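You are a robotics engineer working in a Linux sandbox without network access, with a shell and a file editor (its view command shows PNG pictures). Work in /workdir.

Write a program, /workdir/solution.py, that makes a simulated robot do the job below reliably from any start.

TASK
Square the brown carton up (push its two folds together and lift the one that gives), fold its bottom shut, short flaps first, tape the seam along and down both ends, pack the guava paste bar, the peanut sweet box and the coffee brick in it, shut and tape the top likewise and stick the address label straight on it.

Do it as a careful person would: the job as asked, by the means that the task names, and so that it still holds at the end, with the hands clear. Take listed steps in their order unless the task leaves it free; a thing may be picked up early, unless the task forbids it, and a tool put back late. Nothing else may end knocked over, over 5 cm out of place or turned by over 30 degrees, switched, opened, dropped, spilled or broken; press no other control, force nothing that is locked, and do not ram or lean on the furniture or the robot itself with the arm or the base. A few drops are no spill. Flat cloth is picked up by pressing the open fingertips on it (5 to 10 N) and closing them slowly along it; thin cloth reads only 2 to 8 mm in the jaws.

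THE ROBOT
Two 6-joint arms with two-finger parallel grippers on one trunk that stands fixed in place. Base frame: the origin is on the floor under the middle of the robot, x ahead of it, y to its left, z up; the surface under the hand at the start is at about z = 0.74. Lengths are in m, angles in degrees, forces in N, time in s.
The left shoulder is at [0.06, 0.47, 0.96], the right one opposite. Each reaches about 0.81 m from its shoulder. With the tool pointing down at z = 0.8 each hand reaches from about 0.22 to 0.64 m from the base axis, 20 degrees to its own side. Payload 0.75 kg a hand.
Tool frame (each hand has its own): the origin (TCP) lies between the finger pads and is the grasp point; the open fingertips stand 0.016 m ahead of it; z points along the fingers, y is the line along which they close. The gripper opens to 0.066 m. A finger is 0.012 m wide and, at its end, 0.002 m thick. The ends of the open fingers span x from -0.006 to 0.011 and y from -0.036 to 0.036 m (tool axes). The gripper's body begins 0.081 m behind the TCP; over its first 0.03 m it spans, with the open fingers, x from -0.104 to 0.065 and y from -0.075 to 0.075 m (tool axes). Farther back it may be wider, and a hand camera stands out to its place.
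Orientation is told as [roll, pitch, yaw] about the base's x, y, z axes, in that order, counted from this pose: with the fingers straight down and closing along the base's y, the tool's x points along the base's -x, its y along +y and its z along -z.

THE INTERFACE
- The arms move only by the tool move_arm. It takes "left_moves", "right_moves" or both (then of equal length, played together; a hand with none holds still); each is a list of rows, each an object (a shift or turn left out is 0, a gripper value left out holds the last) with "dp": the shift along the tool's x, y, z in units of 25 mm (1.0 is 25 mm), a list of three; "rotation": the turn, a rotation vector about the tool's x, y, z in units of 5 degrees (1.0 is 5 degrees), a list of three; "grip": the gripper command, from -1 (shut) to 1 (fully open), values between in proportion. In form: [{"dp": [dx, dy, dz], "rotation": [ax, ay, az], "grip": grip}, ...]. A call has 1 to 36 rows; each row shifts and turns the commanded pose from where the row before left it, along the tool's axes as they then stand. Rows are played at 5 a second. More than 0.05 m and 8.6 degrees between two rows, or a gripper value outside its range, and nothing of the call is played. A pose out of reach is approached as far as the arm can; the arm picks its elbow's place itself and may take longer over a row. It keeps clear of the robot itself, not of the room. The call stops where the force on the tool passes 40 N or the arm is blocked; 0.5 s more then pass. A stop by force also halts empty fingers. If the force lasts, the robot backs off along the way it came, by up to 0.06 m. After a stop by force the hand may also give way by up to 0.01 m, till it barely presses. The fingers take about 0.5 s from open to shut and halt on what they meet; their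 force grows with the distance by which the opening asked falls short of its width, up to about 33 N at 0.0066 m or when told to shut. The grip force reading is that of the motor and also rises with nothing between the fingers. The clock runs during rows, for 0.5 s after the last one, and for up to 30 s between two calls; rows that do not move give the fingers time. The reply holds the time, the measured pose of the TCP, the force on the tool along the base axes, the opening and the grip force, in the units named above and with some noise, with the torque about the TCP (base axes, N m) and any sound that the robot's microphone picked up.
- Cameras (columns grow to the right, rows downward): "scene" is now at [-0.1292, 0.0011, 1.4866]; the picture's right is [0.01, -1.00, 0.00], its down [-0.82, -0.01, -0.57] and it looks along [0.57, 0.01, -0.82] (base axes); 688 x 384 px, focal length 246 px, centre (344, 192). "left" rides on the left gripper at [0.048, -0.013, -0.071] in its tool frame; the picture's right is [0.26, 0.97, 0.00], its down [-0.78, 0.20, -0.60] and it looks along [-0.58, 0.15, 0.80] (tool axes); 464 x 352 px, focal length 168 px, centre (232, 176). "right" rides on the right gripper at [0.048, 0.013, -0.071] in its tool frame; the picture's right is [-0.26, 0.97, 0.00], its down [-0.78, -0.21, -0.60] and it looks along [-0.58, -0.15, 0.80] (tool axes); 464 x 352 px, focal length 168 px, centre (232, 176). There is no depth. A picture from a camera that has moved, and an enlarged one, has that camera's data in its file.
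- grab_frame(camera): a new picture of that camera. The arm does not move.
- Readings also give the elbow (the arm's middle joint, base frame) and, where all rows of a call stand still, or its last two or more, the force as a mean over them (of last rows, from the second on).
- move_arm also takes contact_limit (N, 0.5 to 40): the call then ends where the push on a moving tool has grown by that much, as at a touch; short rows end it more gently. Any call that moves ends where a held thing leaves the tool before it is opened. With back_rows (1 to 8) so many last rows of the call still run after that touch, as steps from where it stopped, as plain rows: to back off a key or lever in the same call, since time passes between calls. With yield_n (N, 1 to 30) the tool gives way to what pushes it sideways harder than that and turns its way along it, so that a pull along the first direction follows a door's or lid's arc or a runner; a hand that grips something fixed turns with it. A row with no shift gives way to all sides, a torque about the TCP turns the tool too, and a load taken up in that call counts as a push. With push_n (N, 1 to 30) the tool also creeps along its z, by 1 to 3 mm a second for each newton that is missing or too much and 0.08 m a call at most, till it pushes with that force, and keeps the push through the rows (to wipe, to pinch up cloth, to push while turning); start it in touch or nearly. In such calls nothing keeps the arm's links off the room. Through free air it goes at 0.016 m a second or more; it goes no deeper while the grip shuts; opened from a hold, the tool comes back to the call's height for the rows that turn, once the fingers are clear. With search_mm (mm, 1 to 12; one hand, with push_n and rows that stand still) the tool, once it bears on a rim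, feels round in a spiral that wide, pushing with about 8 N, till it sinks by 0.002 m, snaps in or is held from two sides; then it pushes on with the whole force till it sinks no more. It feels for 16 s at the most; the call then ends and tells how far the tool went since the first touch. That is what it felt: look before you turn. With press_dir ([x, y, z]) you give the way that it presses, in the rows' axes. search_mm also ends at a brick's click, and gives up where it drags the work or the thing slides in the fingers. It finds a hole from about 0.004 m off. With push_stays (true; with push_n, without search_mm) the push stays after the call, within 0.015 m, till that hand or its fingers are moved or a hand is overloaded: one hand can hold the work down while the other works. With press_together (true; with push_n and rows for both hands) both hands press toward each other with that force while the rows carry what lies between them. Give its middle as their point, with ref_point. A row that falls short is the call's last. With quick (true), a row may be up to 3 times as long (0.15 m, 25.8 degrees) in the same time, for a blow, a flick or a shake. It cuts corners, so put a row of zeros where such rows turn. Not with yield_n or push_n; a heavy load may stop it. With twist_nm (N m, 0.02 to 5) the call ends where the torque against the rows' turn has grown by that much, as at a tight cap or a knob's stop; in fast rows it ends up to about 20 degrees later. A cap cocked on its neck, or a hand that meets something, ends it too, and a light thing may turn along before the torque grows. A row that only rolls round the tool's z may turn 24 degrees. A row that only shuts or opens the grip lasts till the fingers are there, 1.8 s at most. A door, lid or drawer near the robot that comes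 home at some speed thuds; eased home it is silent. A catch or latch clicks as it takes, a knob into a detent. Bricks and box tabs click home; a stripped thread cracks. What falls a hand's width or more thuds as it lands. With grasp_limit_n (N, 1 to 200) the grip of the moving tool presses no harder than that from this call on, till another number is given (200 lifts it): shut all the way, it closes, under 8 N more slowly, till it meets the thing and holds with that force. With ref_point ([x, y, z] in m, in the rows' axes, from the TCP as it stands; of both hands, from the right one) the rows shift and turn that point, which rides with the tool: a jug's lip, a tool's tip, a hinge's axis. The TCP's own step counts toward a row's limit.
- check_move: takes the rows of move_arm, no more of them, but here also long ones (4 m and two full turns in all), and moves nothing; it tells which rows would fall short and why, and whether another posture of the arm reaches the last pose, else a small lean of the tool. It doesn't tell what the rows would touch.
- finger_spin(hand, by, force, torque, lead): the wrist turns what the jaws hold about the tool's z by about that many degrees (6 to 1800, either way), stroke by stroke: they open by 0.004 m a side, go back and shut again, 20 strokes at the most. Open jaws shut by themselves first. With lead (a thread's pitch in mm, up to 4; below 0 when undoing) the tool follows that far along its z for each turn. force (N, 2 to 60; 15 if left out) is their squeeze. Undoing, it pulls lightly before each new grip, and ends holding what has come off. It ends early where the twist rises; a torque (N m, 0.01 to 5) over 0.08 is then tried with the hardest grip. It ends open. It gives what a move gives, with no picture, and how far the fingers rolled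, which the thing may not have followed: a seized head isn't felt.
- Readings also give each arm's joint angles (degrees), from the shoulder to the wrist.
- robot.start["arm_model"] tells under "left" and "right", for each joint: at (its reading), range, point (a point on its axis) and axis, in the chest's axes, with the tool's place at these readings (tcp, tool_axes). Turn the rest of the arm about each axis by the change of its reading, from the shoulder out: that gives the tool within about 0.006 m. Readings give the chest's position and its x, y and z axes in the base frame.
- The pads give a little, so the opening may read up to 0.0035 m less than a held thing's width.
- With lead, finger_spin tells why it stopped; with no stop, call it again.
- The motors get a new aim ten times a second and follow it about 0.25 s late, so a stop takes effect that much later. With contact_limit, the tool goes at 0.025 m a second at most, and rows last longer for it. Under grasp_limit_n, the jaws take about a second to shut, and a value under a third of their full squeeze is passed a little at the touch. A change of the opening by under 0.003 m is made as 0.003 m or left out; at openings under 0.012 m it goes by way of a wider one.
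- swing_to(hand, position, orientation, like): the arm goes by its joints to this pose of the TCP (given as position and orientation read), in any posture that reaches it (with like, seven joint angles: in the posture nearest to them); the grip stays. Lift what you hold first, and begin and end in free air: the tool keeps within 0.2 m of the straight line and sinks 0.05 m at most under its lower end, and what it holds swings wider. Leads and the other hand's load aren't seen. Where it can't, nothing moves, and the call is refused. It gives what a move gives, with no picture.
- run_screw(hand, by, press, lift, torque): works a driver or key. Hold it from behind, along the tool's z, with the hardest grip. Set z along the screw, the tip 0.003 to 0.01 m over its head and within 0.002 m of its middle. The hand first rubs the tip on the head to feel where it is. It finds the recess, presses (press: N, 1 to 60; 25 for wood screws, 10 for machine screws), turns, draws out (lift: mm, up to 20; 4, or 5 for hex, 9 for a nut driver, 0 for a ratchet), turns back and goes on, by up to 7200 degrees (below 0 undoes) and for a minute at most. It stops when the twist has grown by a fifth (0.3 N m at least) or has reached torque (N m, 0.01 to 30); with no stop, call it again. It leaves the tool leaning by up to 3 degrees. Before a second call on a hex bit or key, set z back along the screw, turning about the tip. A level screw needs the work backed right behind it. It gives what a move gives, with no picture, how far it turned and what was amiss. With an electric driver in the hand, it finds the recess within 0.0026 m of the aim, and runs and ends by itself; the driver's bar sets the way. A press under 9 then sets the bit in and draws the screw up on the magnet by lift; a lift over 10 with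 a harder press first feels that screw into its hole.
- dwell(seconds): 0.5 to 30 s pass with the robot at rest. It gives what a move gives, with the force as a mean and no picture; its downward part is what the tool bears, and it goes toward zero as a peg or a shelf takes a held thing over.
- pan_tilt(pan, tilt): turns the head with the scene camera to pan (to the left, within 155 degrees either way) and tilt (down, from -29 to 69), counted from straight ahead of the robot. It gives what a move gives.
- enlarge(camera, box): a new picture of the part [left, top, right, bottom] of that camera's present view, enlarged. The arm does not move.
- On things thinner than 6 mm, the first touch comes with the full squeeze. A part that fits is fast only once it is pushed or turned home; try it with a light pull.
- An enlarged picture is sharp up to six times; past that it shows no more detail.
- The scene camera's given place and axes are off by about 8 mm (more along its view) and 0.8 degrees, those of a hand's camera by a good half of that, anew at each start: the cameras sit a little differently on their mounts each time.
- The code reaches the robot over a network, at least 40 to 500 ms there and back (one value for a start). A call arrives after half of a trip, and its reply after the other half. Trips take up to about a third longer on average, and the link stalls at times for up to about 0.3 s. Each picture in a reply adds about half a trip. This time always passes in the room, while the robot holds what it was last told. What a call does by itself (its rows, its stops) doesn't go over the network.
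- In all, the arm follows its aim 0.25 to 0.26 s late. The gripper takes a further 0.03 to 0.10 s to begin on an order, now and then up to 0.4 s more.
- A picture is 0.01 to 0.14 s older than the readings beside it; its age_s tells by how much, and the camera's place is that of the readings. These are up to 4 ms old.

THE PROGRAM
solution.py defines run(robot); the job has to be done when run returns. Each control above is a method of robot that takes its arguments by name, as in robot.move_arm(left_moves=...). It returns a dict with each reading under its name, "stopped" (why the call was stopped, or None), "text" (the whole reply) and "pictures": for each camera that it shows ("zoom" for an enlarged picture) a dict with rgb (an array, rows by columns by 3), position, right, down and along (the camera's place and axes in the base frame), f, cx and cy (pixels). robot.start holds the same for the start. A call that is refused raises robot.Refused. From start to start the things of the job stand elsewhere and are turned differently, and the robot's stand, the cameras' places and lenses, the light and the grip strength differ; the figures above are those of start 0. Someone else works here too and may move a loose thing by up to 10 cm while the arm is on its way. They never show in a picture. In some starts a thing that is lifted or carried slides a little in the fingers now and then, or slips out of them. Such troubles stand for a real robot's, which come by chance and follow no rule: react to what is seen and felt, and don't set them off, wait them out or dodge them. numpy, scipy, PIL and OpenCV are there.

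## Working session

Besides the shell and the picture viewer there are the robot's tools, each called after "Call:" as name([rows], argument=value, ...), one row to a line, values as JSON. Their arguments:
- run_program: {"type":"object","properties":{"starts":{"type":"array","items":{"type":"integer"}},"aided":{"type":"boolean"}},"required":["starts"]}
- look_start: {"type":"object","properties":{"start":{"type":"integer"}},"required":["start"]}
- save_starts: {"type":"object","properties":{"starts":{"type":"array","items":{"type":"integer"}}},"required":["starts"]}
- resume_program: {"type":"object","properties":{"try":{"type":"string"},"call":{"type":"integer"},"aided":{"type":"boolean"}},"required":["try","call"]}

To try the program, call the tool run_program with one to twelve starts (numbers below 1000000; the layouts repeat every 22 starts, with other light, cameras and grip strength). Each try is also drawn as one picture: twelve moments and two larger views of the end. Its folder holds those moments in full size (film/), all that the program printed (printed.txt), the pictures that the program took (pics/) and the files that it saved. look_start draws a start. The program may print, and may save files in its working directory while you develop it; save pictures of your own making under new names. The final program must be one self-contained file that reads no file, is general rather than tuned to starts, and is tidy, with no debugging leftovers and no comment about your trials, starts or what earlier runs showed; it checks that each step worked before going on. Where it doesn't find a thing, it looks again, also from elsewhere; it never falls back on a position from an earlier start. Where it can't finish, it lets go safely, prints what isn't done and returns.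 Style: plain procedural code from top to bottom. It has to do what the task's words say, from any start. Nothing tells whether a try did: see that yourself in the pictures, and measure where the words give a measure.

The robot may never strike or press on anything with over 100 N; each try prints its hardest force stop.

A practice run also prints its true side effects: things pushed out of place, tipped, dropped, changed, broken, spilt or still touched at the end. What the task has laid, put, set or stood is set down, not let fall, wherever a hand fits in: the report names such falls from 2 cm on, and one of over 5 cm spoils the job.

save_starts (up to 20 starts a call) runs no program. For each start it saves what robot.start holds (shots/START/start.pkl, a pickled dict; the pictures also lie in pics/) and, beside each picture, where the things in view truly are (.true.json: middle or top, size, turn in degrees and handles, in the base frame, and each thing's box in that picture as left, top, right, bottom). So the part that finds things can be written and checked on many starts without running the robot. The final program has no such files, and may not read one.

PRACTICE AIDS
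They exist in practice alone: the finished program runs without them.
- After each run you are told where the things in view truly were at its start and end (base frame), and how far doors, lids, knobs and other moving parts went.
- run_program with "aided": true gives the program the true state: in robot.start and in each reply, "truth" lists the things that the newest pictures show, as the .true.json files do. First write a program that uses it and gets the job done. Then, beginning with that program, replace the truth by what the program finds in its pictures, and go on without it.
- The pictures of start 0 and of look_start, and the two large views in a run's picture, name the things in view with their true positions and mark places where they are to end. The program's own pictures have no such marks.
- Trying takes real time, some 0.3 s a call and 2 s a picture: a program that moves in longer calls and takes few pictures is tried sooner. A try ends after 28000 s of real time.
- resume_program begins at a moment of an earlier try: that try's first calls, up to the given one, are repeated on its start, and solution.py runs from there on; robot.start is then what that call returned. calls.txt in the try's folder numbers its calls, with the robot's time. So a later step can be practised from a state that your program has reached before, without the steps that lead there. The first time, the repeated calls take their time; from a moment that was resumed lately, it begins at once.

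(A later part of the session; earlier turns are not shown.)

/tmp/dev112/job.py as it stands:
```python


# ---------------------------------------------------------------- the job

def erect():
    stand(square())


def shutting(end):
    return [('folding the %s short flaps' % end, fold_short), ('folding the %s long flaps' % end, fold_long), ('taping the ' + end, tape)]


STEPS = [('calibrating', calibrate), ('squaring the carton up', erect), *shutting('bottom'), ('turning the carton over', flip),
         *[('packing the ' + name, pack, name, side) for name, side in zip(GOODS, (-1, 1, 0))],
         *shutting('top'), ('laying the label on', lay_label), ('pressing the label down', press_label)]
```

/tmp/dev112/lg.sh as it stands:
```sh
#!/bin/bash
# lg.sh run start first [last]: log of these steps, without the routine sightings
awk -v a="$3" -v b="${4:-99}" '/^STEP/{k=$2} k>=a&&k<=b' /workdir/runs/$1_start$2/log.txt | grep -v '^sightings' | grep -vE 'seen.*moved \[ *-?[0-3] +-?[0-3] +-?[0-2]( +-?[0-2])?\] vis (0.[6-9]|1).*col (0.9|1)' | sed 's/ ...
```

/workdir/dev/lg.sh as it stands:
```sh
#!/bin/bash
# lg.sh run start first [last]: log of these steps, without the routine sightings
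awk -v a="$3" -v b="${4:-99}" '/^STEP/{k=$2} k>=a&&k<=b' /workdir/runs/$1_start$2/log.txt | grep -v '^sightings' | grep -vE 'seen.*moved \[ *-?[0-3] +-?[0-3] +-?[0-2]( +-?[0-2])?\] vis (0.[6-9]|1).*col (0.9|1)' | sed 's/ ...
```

View /tmp/m.png

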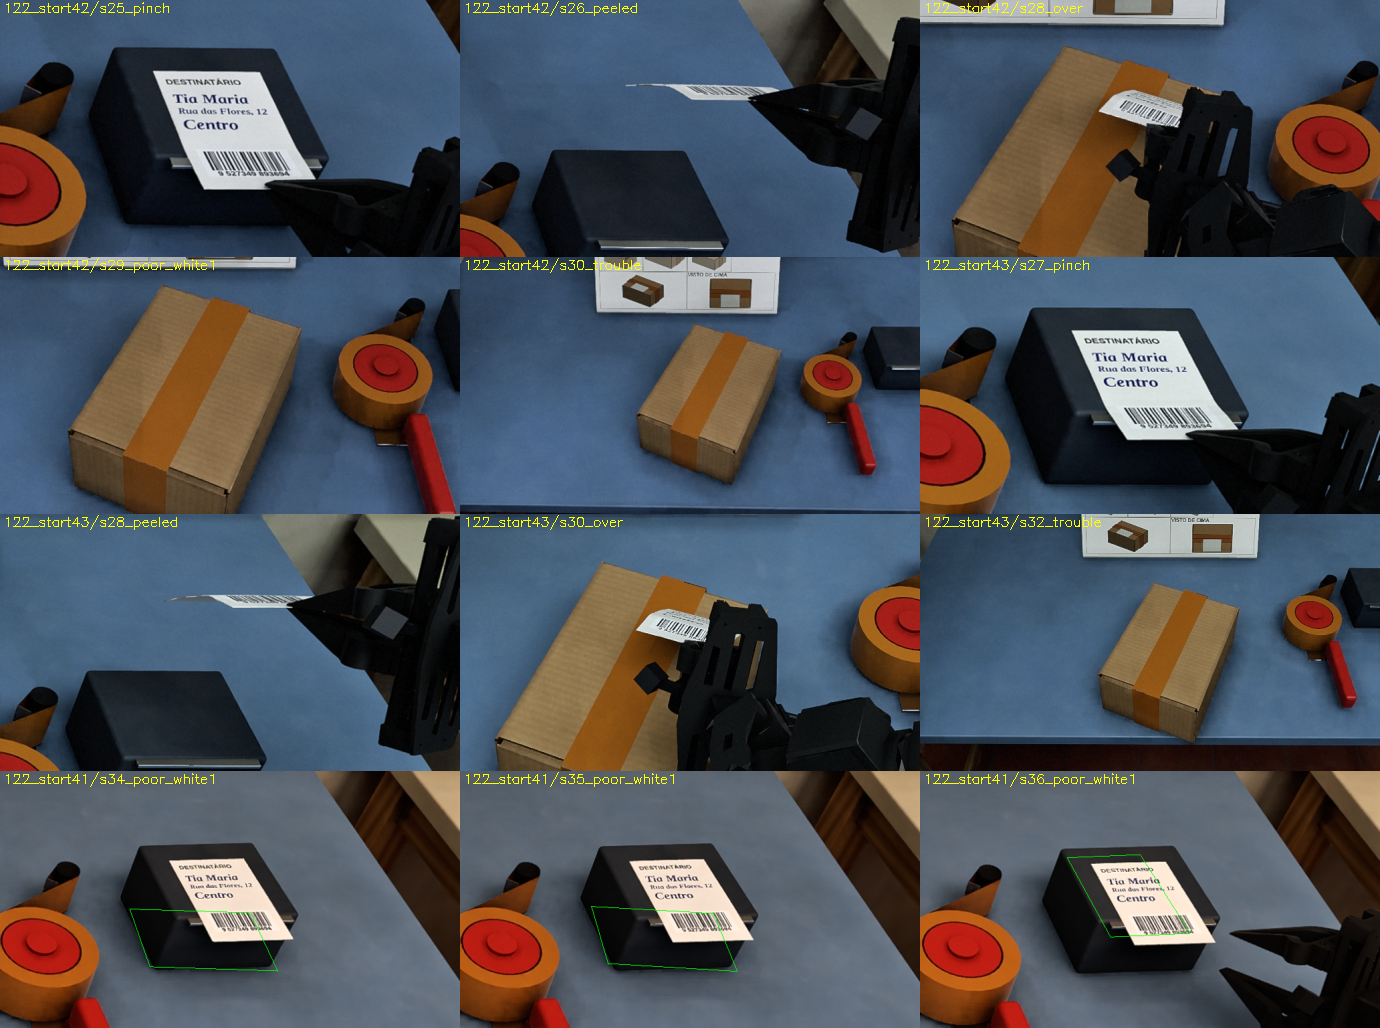

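```bash
cd /workdir/dev; W=130 ./lg.sh 122 5 5 5 | head -22; echo; W=130 ./lg.sh 122 15 5 5 | grep -vE "^ roll (-?[0-9]+),12,0.*rip" | head -70
```

```text
STEP 5 #163 238s taping the bottom [[0.39528902153991635, -0.031571738260424205, 61.14986680052632], 0.187, 80, 52, 52]
carried 249s |l 341 81 831 lag -1,-1,-0 F-4,5,4 |r 476 -160 833 lag -2,-0,0 F-8,-2,2 bbf=52 lbf=88 rbf=88 in[404, -39, 921] -30.0 
 seen red3 scene [ 501 -307 -5] moved [0 7 5] vis 0.99 col 0.95 spilt 0.05
shut 267s |r 448 -316 765 lag 2,-0,-2 F-2,-1,3 w21.8 
eased 271s |r 449 -315 933 lag 1,-1,0 F3,2,-9 w21.8 
eased 273s |r 449 -315 934 lag 1,-2,-1 F5,2,-8 w21.8 
held 293s |l 342 -2 947 lag 0,0,0 F1,-2,20 w42.9 br[361, -115, 876] -30.0 
 seam [-0.003 -0. ] 0.39200002
 gun [ 4.787 -0.737 0.739 -1.107 -2.29 0.633] [0.876 0.88 0.095]
 roll -180,-62,3 at -178,-180,-66 F 2,-0,-3 w21.8 
 roll -126,-53,3 at -122,0,-49 F -11,11,-3 w22.1 HEARD rip
 roll -126,-33,3 at -118,2,-21 F -0,-11,-10 w22.1 HEARD rip
 roll -126,-12,3 at -117,2,-0 F 0,-11,-10 w22.1 HEARD rip
 roll -130,20,3 at -128,2,28 F 7,-13,-12 w21.8 HEARD rip
 roll -100,17,0 at -112,0,15 F -10,16,6 w21.8 
 roll -100,12,0 at -118,-3,8 F -9,13,8 w21.8 
 roll -100,12,0 at -119,-2,7 F -10,10,8 w21.8 
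 roll -100,12,0 at -123,-9,-5 F -8,7,1 w21.8 HEARD rip
laid 327s |r 452 -316 764 lag -5,-1,11 F-2,-0,6 w21.8 HEARD snap
TROUBLE #223 330s the roller is not on the carton | tape:1336 run_tape:1292 roll_on:1271
at 330s |l 342 -4 946 lag -0,2,1 F-1,-0,24 w42.9 |r 446 -314 906 lag -0,-3,14 F1,0,-5 w52.8 
 seen red3 scene [ 508 -305 -6] moved [1 7 4] vis 1.00 col 0.95 spilt 0.06

STEP 5 #199 306s taping the bottom [[0.4035271847202134, -0.03569913776905033, 61.58187307472928], 0.187, 80, 52, 52]
 seen stays red3 right [ 449 -278 1] moved [-5 2 0] vis 1.00 col 0.94 spilt 0.05
shut 314s |r 403 -297 761 lag -1,2,2 F-2,-3,5 w21.8 
eased 319s |r 404 -299 928 lag -1,3,5 F2,1,-9 w21.8 
eased 321s |r 404 -299 929 lag -2,3,4 F0,-1,-9 w21.8 
held 341s |l 331 -4 948 lag 0,0,0 F-1,0,20 w42.9 br[349, -106, 876] -29.0 
 seam [-0.003 -0. ] 0.39200002
 gun [ 7.425 -0.181 -1.155 -3.099 0.361 -1.597] [0.833 0.854 0.118]
 roll -180,-62,3 at -182,-201,-74 F 1,-0,-3 w21.8 
 roll -126,-53,3 at -115,7,-43 F -11,15,-0 w22.4 
 roll -126,-53,3 at -104,9,-42 F -9,6,-5 w23.1 HEARD rip
 roll -126,-33,3 at -103,10,-14 F 1,-8,-9 w23.3 HEARD rip
 roll -126,-12,3 at -102,9,4 F 3,-12,-10 w23.1 
 roll -126,-12,3 at -97,13,8 F -0,-7,-2 w23.1 HEARD rip
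 roll -130,20,3 at -126,4,31 F 7,-15,-12 w22.2 
 roll -100,17,0 at -104,3,14 F -8,17,4 w22.1 
 roll -100,12,0 at -114,-1,4 F -7,10,3 w22.2 
 roll -100,12,0 at -114,-6,-10 F -8,10,2 w22.2 
 roll -100,12,0 at -114,-6,-26 F -9,13,1 w22.2 
laid 381s |r 407 -296 758 lag -9,0,14 F-3,-1,5 w21.8 HEARD snap
TROUBLE #247 385s the roller is not on the carton | tape:1336 run_tape:1292 roll_on:1271
at 385s |l 331 -5 948 lag 1,1,0 F0,-1,23 w42.9 |r 397 -294 905 lag 1,-1,12 F-1,0,-5 w52.8 
 seen stays red3 right [ 460 -278 0] moved [-4 3 0] vis 0.99 col 0.95 spilt 0.03
shut 404s |r 412 -297 762 lag 0,2,1 F-2,-0,8 w21.8 
eased 409s |r 412 -297 930 lag 1,2,3 F4,1,-9 w21.8 
eased 411s |r 412 -297 931 lag 1,2,2 F3,1,-9 w21.8 
held 428s |l 329 0 948 lag 0,0,0 F-0,-2,22 w42.9 in[392, -30, 921] -30.0 
 seam [-0.004 -0. ] 0.36027175
 gun [ 7.081 -0.227 0.123 -2.784 -0.653 -1.676] [0.846 0.855 0.125]
 roll -180,-62,3 at -179,-194,-75 F 2,-2,-2 w21.8 
 roll -126,-53,3 at -114,5,-49 F -10,13,-2 w22.5 
 roll -126,-53,3 at -101,8,-48 F -11,13,-3 w23.7 HEARD rip
 roll -126,-33,3 at -100,8,-23 F -2,-2,-7 w23.7 HEARD rip
 roll -126,-12,3 at -100,6,-3 F 2,-13,-10 w23.7 HEARD rip
 roll -130,20,3 at -125,3,23 F 6,-11,-12 w22.0 
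 roll -100,17,0 at -100,2,16 F -8,18,4 w22.0 
 roll 110,36,0 at 118,-1,20 F -1,-9,-9 w21.8 
 roll 148,-16,56 at 149,3,-30 F -2,-3,-2 w21.8 
 roll 146,-26,56 at 146,3,-26 F 7,6,-2 w21.8 
 roll 130,-28,56 at 129,5,-21 F 13,12,-3 w23.8 HEARD rip
 roll 130,-50,56 at 128,7,-37 F 6,0,0 w23.8 HEARD rip
 roll 128,-50,46 at 121,8,-41 F 14,14,-4 w24.4 HEARD snap
 roll 128,-50,38 at 122,7,-40 F 13,12,-3 w24.4 
 roll 128,-50,32 at 124,8,-40 F 13,12,-1 w24.6 
 roll 130,35,55 at 124,2,37 F 3,3,-8 w23.7 
 stop: row 8 (right hand): the held thing left the tool
TROUBLE #317 510s a move was cut short (stopped in row 8 (right hand): the held thing left the tool) | tape:1339 lay_gun:1218
at 510s |l 452 14 948 lag -0,-0,0 F-0,0,22 w46.0 |r 403 -296 811 lag 0,0,0 F2,0,3 
 tape [0.339 0.309 0.306 0.312 0.305 0.319 0.315 0.3 0.3 0.299 0.31 0.324 0.366 0.356]
 gun back [ -0.779 -15.829 -9.549]
```

```bash
cd /workdir/dev; W=150 ./lg.sh 122 15 7 9 | head -60; W=150 ./lg.sh 122 8 5 5 | head -12;  grep -h "seat" ../runs/122_start*/log.txt | awk '{printf "%s ", $3=="" ? $2 : ($2=="[" ? $3 : $2)} END{print ""}'
```

```text
STEP 7 #353 563s packing the guava paste bar [[0.4256258483023988, -0.0018010544120185593, -0.4051556615526188], 0.1025, 0, 0, 0, [0.4494132990990233,
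 grasp [223.959 20. ]
 seen stays red1 left [306 396 45] moved [-25 21 1] vis 0.49 col 0.52 spilt 0.14
 seen stays notblue1 left [301 398 37] moved [-30 24 -7] vis 0.93 col 0.85 spilt 0.30
TROUBLE #362 570s something was moved while the hand was on its way | pack:1468 pick:1400 stays:732
at 570s |l 333 376 823 lag -0,-0,-0 F2,0,3 |r 386 -528 1097 lag -0,0,1 F5,-2,3 
 seen red1 left [351 441 45] moved [6 3 0] vis 0.96 col 0.98 spilt 0.00
 grasp [225.592 20. ]
over 587s |l 351 441 813 lag 0,1,-2 F2,0,3 
shut 590s |l 350 440 778 lag 0,1,-3 F3,1,7 w53.4 
 stop: row 4 (left hand): the held thing left the tool
TROUBLE #381 593s a move was cut short (stopped in row 4 (left hand): the held thing left the tool) | pack:1468 pick:1411 shift:359
at 593s |l 361 421 969 lag 0,0,0 F2,-0,1 w2.0 |r 385 -528 1097 lag 1,1,1 F-0,1,0 
 inside []
 seen red1 scene [357 432 48] moved [2 2 3] vis 0.97 col 0.96 spilt 0.00
 grasp [228.461 20. ]
over 613s |l 356 432 811 lag 0,1,-0 F3,-0,2 
shut 616s |l 355 432 776 lag 1,1,-1 F1,-0,3 w53.3 
 seat [ 0.35 -17.63 0.829] [ 0.214 -17.336 0.327] [ 23.296 -29.499 55.763] [503. 456. 346.]
down 633s |l 438 -78 793 lag -4,1,-2 F-8,12,-1 w53.3 
 inside [array([ 0.4381, -0.0933, 1.737 ])]
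STEP 8 #420 643s packing the peanut sweet box [[0.4257803688186833, -0.0019070635743256906, -0.44660018089375464], 0.1025, 0, 0, 0, [0.449413299099023
 seen orange1 scene [448 331 85] moved [ 3 2 -5] vis 0.97 col 0.91 spilt 0.00
 grasp [265.184 20. ]
over 651s |l 447 336 810 lag 0,-0,1 F2,-0,4 
shut 654s |l 446 337 774 lag 1,-1,1 F-3,0,3 w55.0 
 seat [ 6.677 -16.737 1.02 ] [ 5.486 -14.611 -2.338] [ 32.429 -26.669 55.255] [445. 402. 330.]
down 670s |l 435 73 794 lag -0,-1,-3 F9,-15,-4 w55.0 
 seen orange1 left [446 83 0] moved [18 -4 0] vis 0.99 col 0.97 spilt 0.15
 inside [array([ 0.4464, 0.0825, -0.4094])]
STEP 9 #450 680s packing the coffee brick [[0.4259553284971138, -0.001723681874632938, -0.48909065627622217], 0.1025, 0, 0, 0, [0.4494132990990233, -0
 seen brown5 scene [431 1 -3] moved [ 5 3 -2] vis 0.94 col 0.98 spilt 0.02
 seen green1 scene [645 335 31] moved [3 4 1] vis 1.00 col 0.91 spilt 0.00
 grasp [31.269 20. ]
over 688s |l 639 335 810 lag 0,0,1 F2,-1,3 
shut 691s |l 641 335 775 lag -1,-0,0 F0,1,4 w56.8 
 stop: row 4 (left hand): the held thing left the tool
TROUBLE #462 694s a move was cut short (stopped in row 4 (left hand): the held thing left the tool) | pack:1468 pick:1410
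at 694s |l 643 332 864 lag 0,0,0 F1,-1,-0 w2.0 |r 385 -528 1097 lag 1,1,2 F0,1,1 
ABORT step 9 SystemExit('trouble') 
STEP 5 #163 250s taping the bottom [[0.3974887602130273, -0.03374940049469981, 61.12816993644711], 0.187, 80, 52, 52]
 seen brown5 scene [395 -29 61] moved [-2 5 0] vis 0.89 col 0.99 spilt 0.05
carried 260s |l 341 81 829 lag -1,-1,1 F-4,5,3 |r 476 -159 835 lag -2,-0,-2 F-8,-2,2 fbf=52 lbf=88 rbf=88 in[406, -37, 921] -29.0 
 seen stays red3 right [ 504 -260 1] moved [-4 1 0] vis 1.00 col 0.95 spilt 0.01
shut 279s |r 456 -279 764 lag 0,1,-1 F1,1,8 w21.7 
 stop: row 7 (right hand): the held thing left the tool
TROUBLE #187 282s a move was cut short (stopped in row 7 (right hand): the held thing left the tool) | tape:1333 take_gun:1203
at 282s |l 387 528 1099 lag -1,-0,-1 F-1,0,-0 |r 458 -279 862 lag 0,0,0 F0,0,0 
shut 295s |r 442 -294 763 lag -0,-1,-0 F0,-2,3 w21.7 
eased 300s |r 442 -294 931 lag 0,-1,2 F1,-0,-10 w21.9 
eased 301s |r 442 -294 931 lag -0,-1,2 F3,2,-7 w21.7 
held 319s |l 338 -3 948 lag 0,0,0 F0,-1,22 w42.9 br[364, -114, 876] -29.0 
2.921 9.193 6.341 0.35 6.677 5.68 7.882 3.62 5.725 5.136 3.663 0.612 -1.5 0.943 7.312 8.937 8.829 2.886 0.102 -4.331 1.948 -0.828 4.421 
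```

```bash
cd /workdir/dev; wc -l *.py | tail -40; cat mk.sh; cat job.py; cat dbg.py
```

```text
    20 k31.py
    17 k32.py
    14 k33.py
    12 k34.py
    16 k35.py
    11 k36.py
    10 k37.py
    21 k38.py
    11 k40.py
     7 k41.py
     7 k42.py
    11 k43.py
    16 k50.py
    26 k51.py
     6 k52.py
     3 k53.py
    17 k54.py
    13 k60.py
    11 k61.py
     6 k62.py
     4 k63.py
    18 k64.py
    18 k65.py
    87 label.py
    11 lay.py
    13 look.py
    13 mont.py
    23 off.py
     7 ov.py
   128 pack.py
    22 rect.py
    86 see.py
   162 sq.py
     5 sub.py
   216 tape.py
   110 things.py
   119 turn.py
    59 x1.py
    26 x2.py
  2683 total
#!/bin/bash
# mk.sh eN.py : all parts + dev hooks + experiment -> ../solution.py
cd /workdir/dev; cat core.py cam.py see.py cal.py things.py sq.py turn.py flap.py tape.py pack.py label.py job.py dbg.py "$@" > ../solution.py; python3 -m py_compile ../solution.py


# ---------------------------------------------------------------- the job

def shutting(end):
    return [('folding the %s short flaps' % end, fold_short), ('folding the %s long flaps' % end, fold_long), ('taping the ' + end, tape)]


STEPS = [('calibrating', calibrate), ('squaring the carton up', square), ('standing it on end', stand),
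         *shutting('bottom'), ('turning the carton over', flip),
         *[('packing the ' + name, pack, name, side) for name, side in zip(GOODS, (-1, 1, 0))],
         *shutting('top'), ('laying the label on', lay_label), ('pressing the label down', press_label)]


def let_go():
    """Put back whatever the hands still hold, and take them out of the way."""
    for needed, action, *args in ((holds_ware(), put_back, 'left'), ('right' in S['taken'], put_back, 'right'),
                                  (holds_gun(), lay_gun), (True, withdraw)):
        if needed:
            with suppress(Trouble, S['robot'].Refused):
                action(*args)


def run(robot):
    begin(robot)
    for k, (what, step, *args) in enumerate(STEPS):
        try:
            attempt(step, *args)
        except (Trouble, robot.Refused) as trouble:
            let_go()
            print('Stopped, because %s. Not done: %s.' % (trouble, ', '.join(name for name, *_ in STEPS[k:])))
            return
    print('The carton is packed, taped and labelled.')
import json
np.set_printoptions(precision=4, suppress=True, linewidth=200)
T = {}
HEARD=[]
def heard():
    h=','.join(HEARD); HEARD.clear(); return h and 'HEARD '+h
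def note(r):
    S['calls'] = S.get('calls', -1) + 1
    if r.get('heard'): HEARD.append(r['heard'])
    for t in r.get('truth', []): T[t['name'].replace('brown carton ', '')] = dict(t, at=S['r']['clock'])
DRY=False
def expect(f):
    if not f(): raise SystemExit('expect')
def said(why):
    if 'reach' in why: print([(k,v) for k,v in S['r'].items() if 'reach' in k])
    print('  stop:', re.sub(r'stopped in |the force on the tool |; the commanded.*| by as much as was asked|\(the readings.*?\)', '', why))
def check_reach(h, pose, q):
    if margin(h, pose, q) < -3 and S.get('warned') != S['r']['clock']: print('  !reach', h, pose[0], q.round()); S['warned'] = S['r']['clock']
def tell(*a): print('  ',*[np.round(x,3) if isinstance(x,(np.ndarray,tuple)) else x for x in a])
def snap(name, p=(0.42, 0.0, 0.85), span=0.8, cam='scene'):
    if DRY: return
    if cam not in S['whole']: picture(cam)
    P = picture(cam) if (span is None or cam!='scene' and span==0.8) else close_up(V(*p), span, cam)
    keep(name, P); return P
def preset(k):
    """calibration of start 4 or 5, for resumed experiments"""
    o,m=CAL[k]
    for h in HANDS: S['offset'][h]=V(*o[h]); adopt(h)
    for c in m: S['mount'][c]=V(*m[c])
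    for c in m: picture(c)
CAL={4: ({'left': [0.9154, -0.2947, 0.1355, -1.8893, 1.3519, -1.3371], 'right': [-1.4699, -0.3031, -0.0953, 4.6031, 1.4582, 2.4503]}, {'left': [-0.0002, 0.0022, 0.0013, 0.2342, 0.349, -0.196], 'right': [0.0002, 0.0013, -0.0007, 0.2928, 0.0021, -0.0226], 'scene': [-0.0048, 0.0002, 0.019, 0.4811, -0.6196, -0.0441]}), 5: ({'left': [1.4463, -0.2844, 0.251, -2.6118, 0.3499, 1.3432], 'right': [-1.1647, 0.1252, -0.3412, 4.1278, -0.6461, -2.4669]}, {'left': [-0.0045, -0.0026, -0.007, 0.1322, -0.0987, 0.0588], 'right': [0.0012, -0.0038, -0.0025, 0.2167, -0.1618, -0.024], 'scene': [0.0064, -0.0045, -0.0021, 0.257, -0.6133, -0.7371]})}
def plain(v):
    if isinstance(v, dict): return {k: plain(x) for k, x in v.items()}
    if isinstance(v, (list, tuple)): return [plain(x) for x in v]
    return v.tolist() if isinstance(v, (np.ndarray, np.generic)) else v
def keep(name, P, **extra):
    if DRY: return
    S['n'] = S.get('n', 0) + 1
    cv2.imwrite('s%02d_%s.png' % (S['n'], name), P['rgb'][..., ::-1])
    json.dump(plain({k: v for k, v in P.items() if k not in ('rgb','maps')} | {'truth': T, 'extra': extra, 'cal': [S['offset'],S['mount']], 'r': {k: v for k, v in S['r'].items() if k.startswith(('left', 'right', 'clock'))}}), open('s%02d_%s.json' % (S['n'], name), 'w'))
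def sh(tag, *hs, a=False):
    t = ' '.join('|%s %s lag %s F%s' % (h[0], ' '.join('%.0f' % (1000*x) for x in now(h)[0]), ','.join('%.0f' % (1000*x) for x in lag(h)), ','.join('%.0f' % x for x in force(h))) + (' w%.1f' % (1000*width(h)) if 0.001 < width(h) < 0.064 else '') for h in hs)
    print('%s %.0fs %s %s %s' % (tag, S['r']['clock'], t, angles() if a else '', heard()))
def angles():
    if not T: return ''
    return ' '.join('%s=%.0f' % (''.join(w[0] for w in k.split()), t['now']) for k, t in sorted(T.items(), key=lambda kv: kv[0].split()[::-1]) if 'now' in t and t['at'] == S['r']['clock'] and abs(t['now']) > 2.5 and abs(t['now']-90) > 1.1 and k not in ('back wall','right wall')) + ''.join(' %s%s %s' % (k[:2], [round(1000*x) for x in T[k].get('top', T[k].get('centre'))], T[k].get('yaw','')) for k in ([k for k in ('inside','brown carton','back wall') if k in T and T[k]['at'] == S['r']['clock']][:1]))

import builtins, traceback
def print(*a):
    """details go to log.txt; only say() reaches the reply"""
    if DRY: return builtins.print(*a)
    with open('log.txt', 'a') as f: builtins.print(*a, file=f)
def say(*a):
    print(*a)
    if not DRY: builtins.print(*a)
def seen(P, shape, guess, x, camera, visible, coloured, spilt, trust=0):
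    parts = shape(*x); name = parts[-1][0].replace(' ','') + str(len(parts)); im = P['rgb'].copy()
    print('   %s %s %s %s moved %s vis %.2f col %.2f spilt %.2f' % ('seen stays' if trust else 'seen', name, camera, np.round(x * (1000, 1000, 1, 1)[:len(x)]).astype(int), np.round((x - guess) * (1000, 1000, 1, 1)[:len(x)]).astype(int), visible, coloured, spilt))
    if coloured < 0.9 or visible < 0.5 or trust and camera in HANDS:
        keep(('poor_' if coloured < 0.9 or visible < 0.5 else 'stays_') + name, P, guess=guess, x=x, outline=[[c, p] for c, p in parts])
def where(e):
    return ' '.join('%s:%d' % (f.name, f.lineno) for f in traceback.extract_tb(e.__traceback__) if f.name not in ('attempt', 'play', 'move', 'go', 'require', 'run', 'main', 'do_steps'))
def failed(step, trouble):
    say('TROUBLE #%d %.0fs %s | %s' % (S['calls'], S['r']['clock'], str(trouble)[:150], where(trouble))); sh('at', *HANDS); snap('trouble')
    S['troubles'] = S.get('troubles', 0) + 1
    if S['troubles'] >= GIVE_UP and 'moved while' not in str(trouble): raise SystemExit('trouble')
GIVE_UP = 5
def calibrated(sightings):
    print('sightings', len(sightings), 'CAL', plain([{k: v.round(4) for k, v in S[n].items()} for n in ('offset', 'mount')]))
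def fitted(pictures, parts):
    if DRY: return
    for P in pictures:
        im=P['rgb'].copy()
        for m in paint(P, parts).values(): cv2.drawContours(im, cv2.findContours(m, cv2.RETR_LIST, cv2.CHAIN_APPROX_NONE)[0], -1, (0, 255, 0), 1)
        keep('fit', {**P, 'rgb': im})
def rolled(w, m, yaw, rim, h=None):
    if DRY: return
    B = np.stack([along(yaw + 90), along(yaw), Z], 1); p, R = now('right'); f = lambda v: ','.join('%.0f' % x for x in v)
    print('   roll %.0f,%.0f,%.0f at %s F %s w%.1f %s' % (1000 * w[0], 1000 * w[1], w[2], f(1000 * (p + R @ S['gun'][0] - m - (rim + 0.002) * Z) @ B), f(force('right') @ B), 1000 * width('right'), heard()))
def do_steps(first, last=99):
    for k, (what, step, *args) in list(enumerate(STEPS))[first:last + 1]:
        print('STEP %d #%d %.0fs %s %s' % (k, S['calls'], S['r']['clock'], what, plain([S[k] for k in ('carton','rim','short','near','far','gun place') if k in S]))); S['step'] = k
        attempt(step, *args)
    say('ALL DONE %.0fs' % S['r']['clock'])
def recall(run):
    """calibration from an earlier run's log, for resumed experiments"""
    CAL['x'] = eval(run); preset('x')
def run(robot):
    begin(robot)
    try: main(robot)
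    except BaseException as e:
        say('ABORT step', S.get('step'), repr(e), '' if isinstance(e, SystemExit) else where(e))
def gun_truth():
    for cam in ('scene','right','left'):
        take(S['robot'].grab_frame(camera=cam)); t=T.get('red tape gun')
        if t and t['at']==S['r']['clock']: break
    else: print('  gun unseen')
    c=V(*t['centre'])
    if t['tilt']<2: return c, rot(Z,t['yaw'])
    G0=now('right')[1]@S['gun'][1]
    def res(v):
        G=Rot.from_rotvec(v).as_matrix()@G0
        return np.r_[(G@V(-0.0954,-0.0173,0)-(V(*t['handles'][0])-c))/0.001,(np.degrees(np.arccos(G[2,2]))-t['tilt'])/0.5,(np.degrees(v)@G0[:,0])/0.3]
    return c, Rot.from_rotvec(least_squares(res,np.zeros(3)).x).as_matrix()@G0
def box_now():
    t=T['brown carton']; ts=[T[k] for k in ('left wall','right wall','back wall') if k in T]
    if T['left wall']['at']==T.get('right wall',{'at':0})['at']>t['at']:
        a=[T[k] for k in ('left wall','right wall')]; m=(V(*a[0]['centre'])+V(*a[1]['centre']))/2; return V(m[0],m[1],TABLE), wrap(heading(V(*a[0]['centre'])-m)-90-45,180)+45
    o=max(ts,key=lambda v:v['at']); yaw=wrap(t['yaw']+90-45,180)+45; c=V(*t['centre']); n=along(yaw)*np.sign((V(*o['centre'])-c)@along(yaw))
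    return V(*(c+0.0867*n)[:2],TABLE), yaw
def gs(w,m,yaw,rim,h0=None):
    r0=S['r']; gs1(w,m,yaw,rim); S['r']={**S['r'],'heard':r0.get('heard','')}
def gs1(w,m,yaw,rim):
    """true roller in the box's axes; twist of the gun in the grip about its own handle, pivot and roller axes"""
    h=heard(); c,G=gun_truth(); mt,yt=box_now(); B=np.stack([along(yaw+90),along(yaw),Z],1); p,R=now('right'); f=lambda v:','.join('%.0f'%x for x in v)
    r=(c+G@ROLLER-mt-(rim+0.002)*Z)@np.stack([along(yt+90),along(yt),Z],1)
    print('   roll %.0f,%.0f,%.0f fk %s true %s psi%.0f axis %s twist %s F %s w%.1f box %s %s'%(1000*w[0],1000*w[1],w[2],f(1000*(p+R@S['gun'][0]-m-(rim+0.002)*Z)@B),f(1000*r),np.degrees(np.arctan2(-G[:,0]@B[:,0],-G[2,0])),f(np.degrees(V(G[:,2]@along(yt+90),G[2,2]))),f(rotvec(S['gun'][1].T@R.T@G)),f(force('right')@B),1000*width('right'),f([*(1000*(mt-m)@B)[:2],yt-yaw]),h))
def views(tag,m,yaw,rim):
    if DRY: return
    c,G=gun_truth(); box=box_now(); p,R=now('right'); ex=dict(gun=[c,G],box=box,seen=[m,yaw],hand=[p,R],held=S['gun'],rim=rim)
    keep(tag+'_scene',close_up(m+(rim+0.04)*Z-0.06*along(yaw+90),0.5),**ex)
    for h in HANDS: keep(tag+'_'+h,picture(h),**ex)
```

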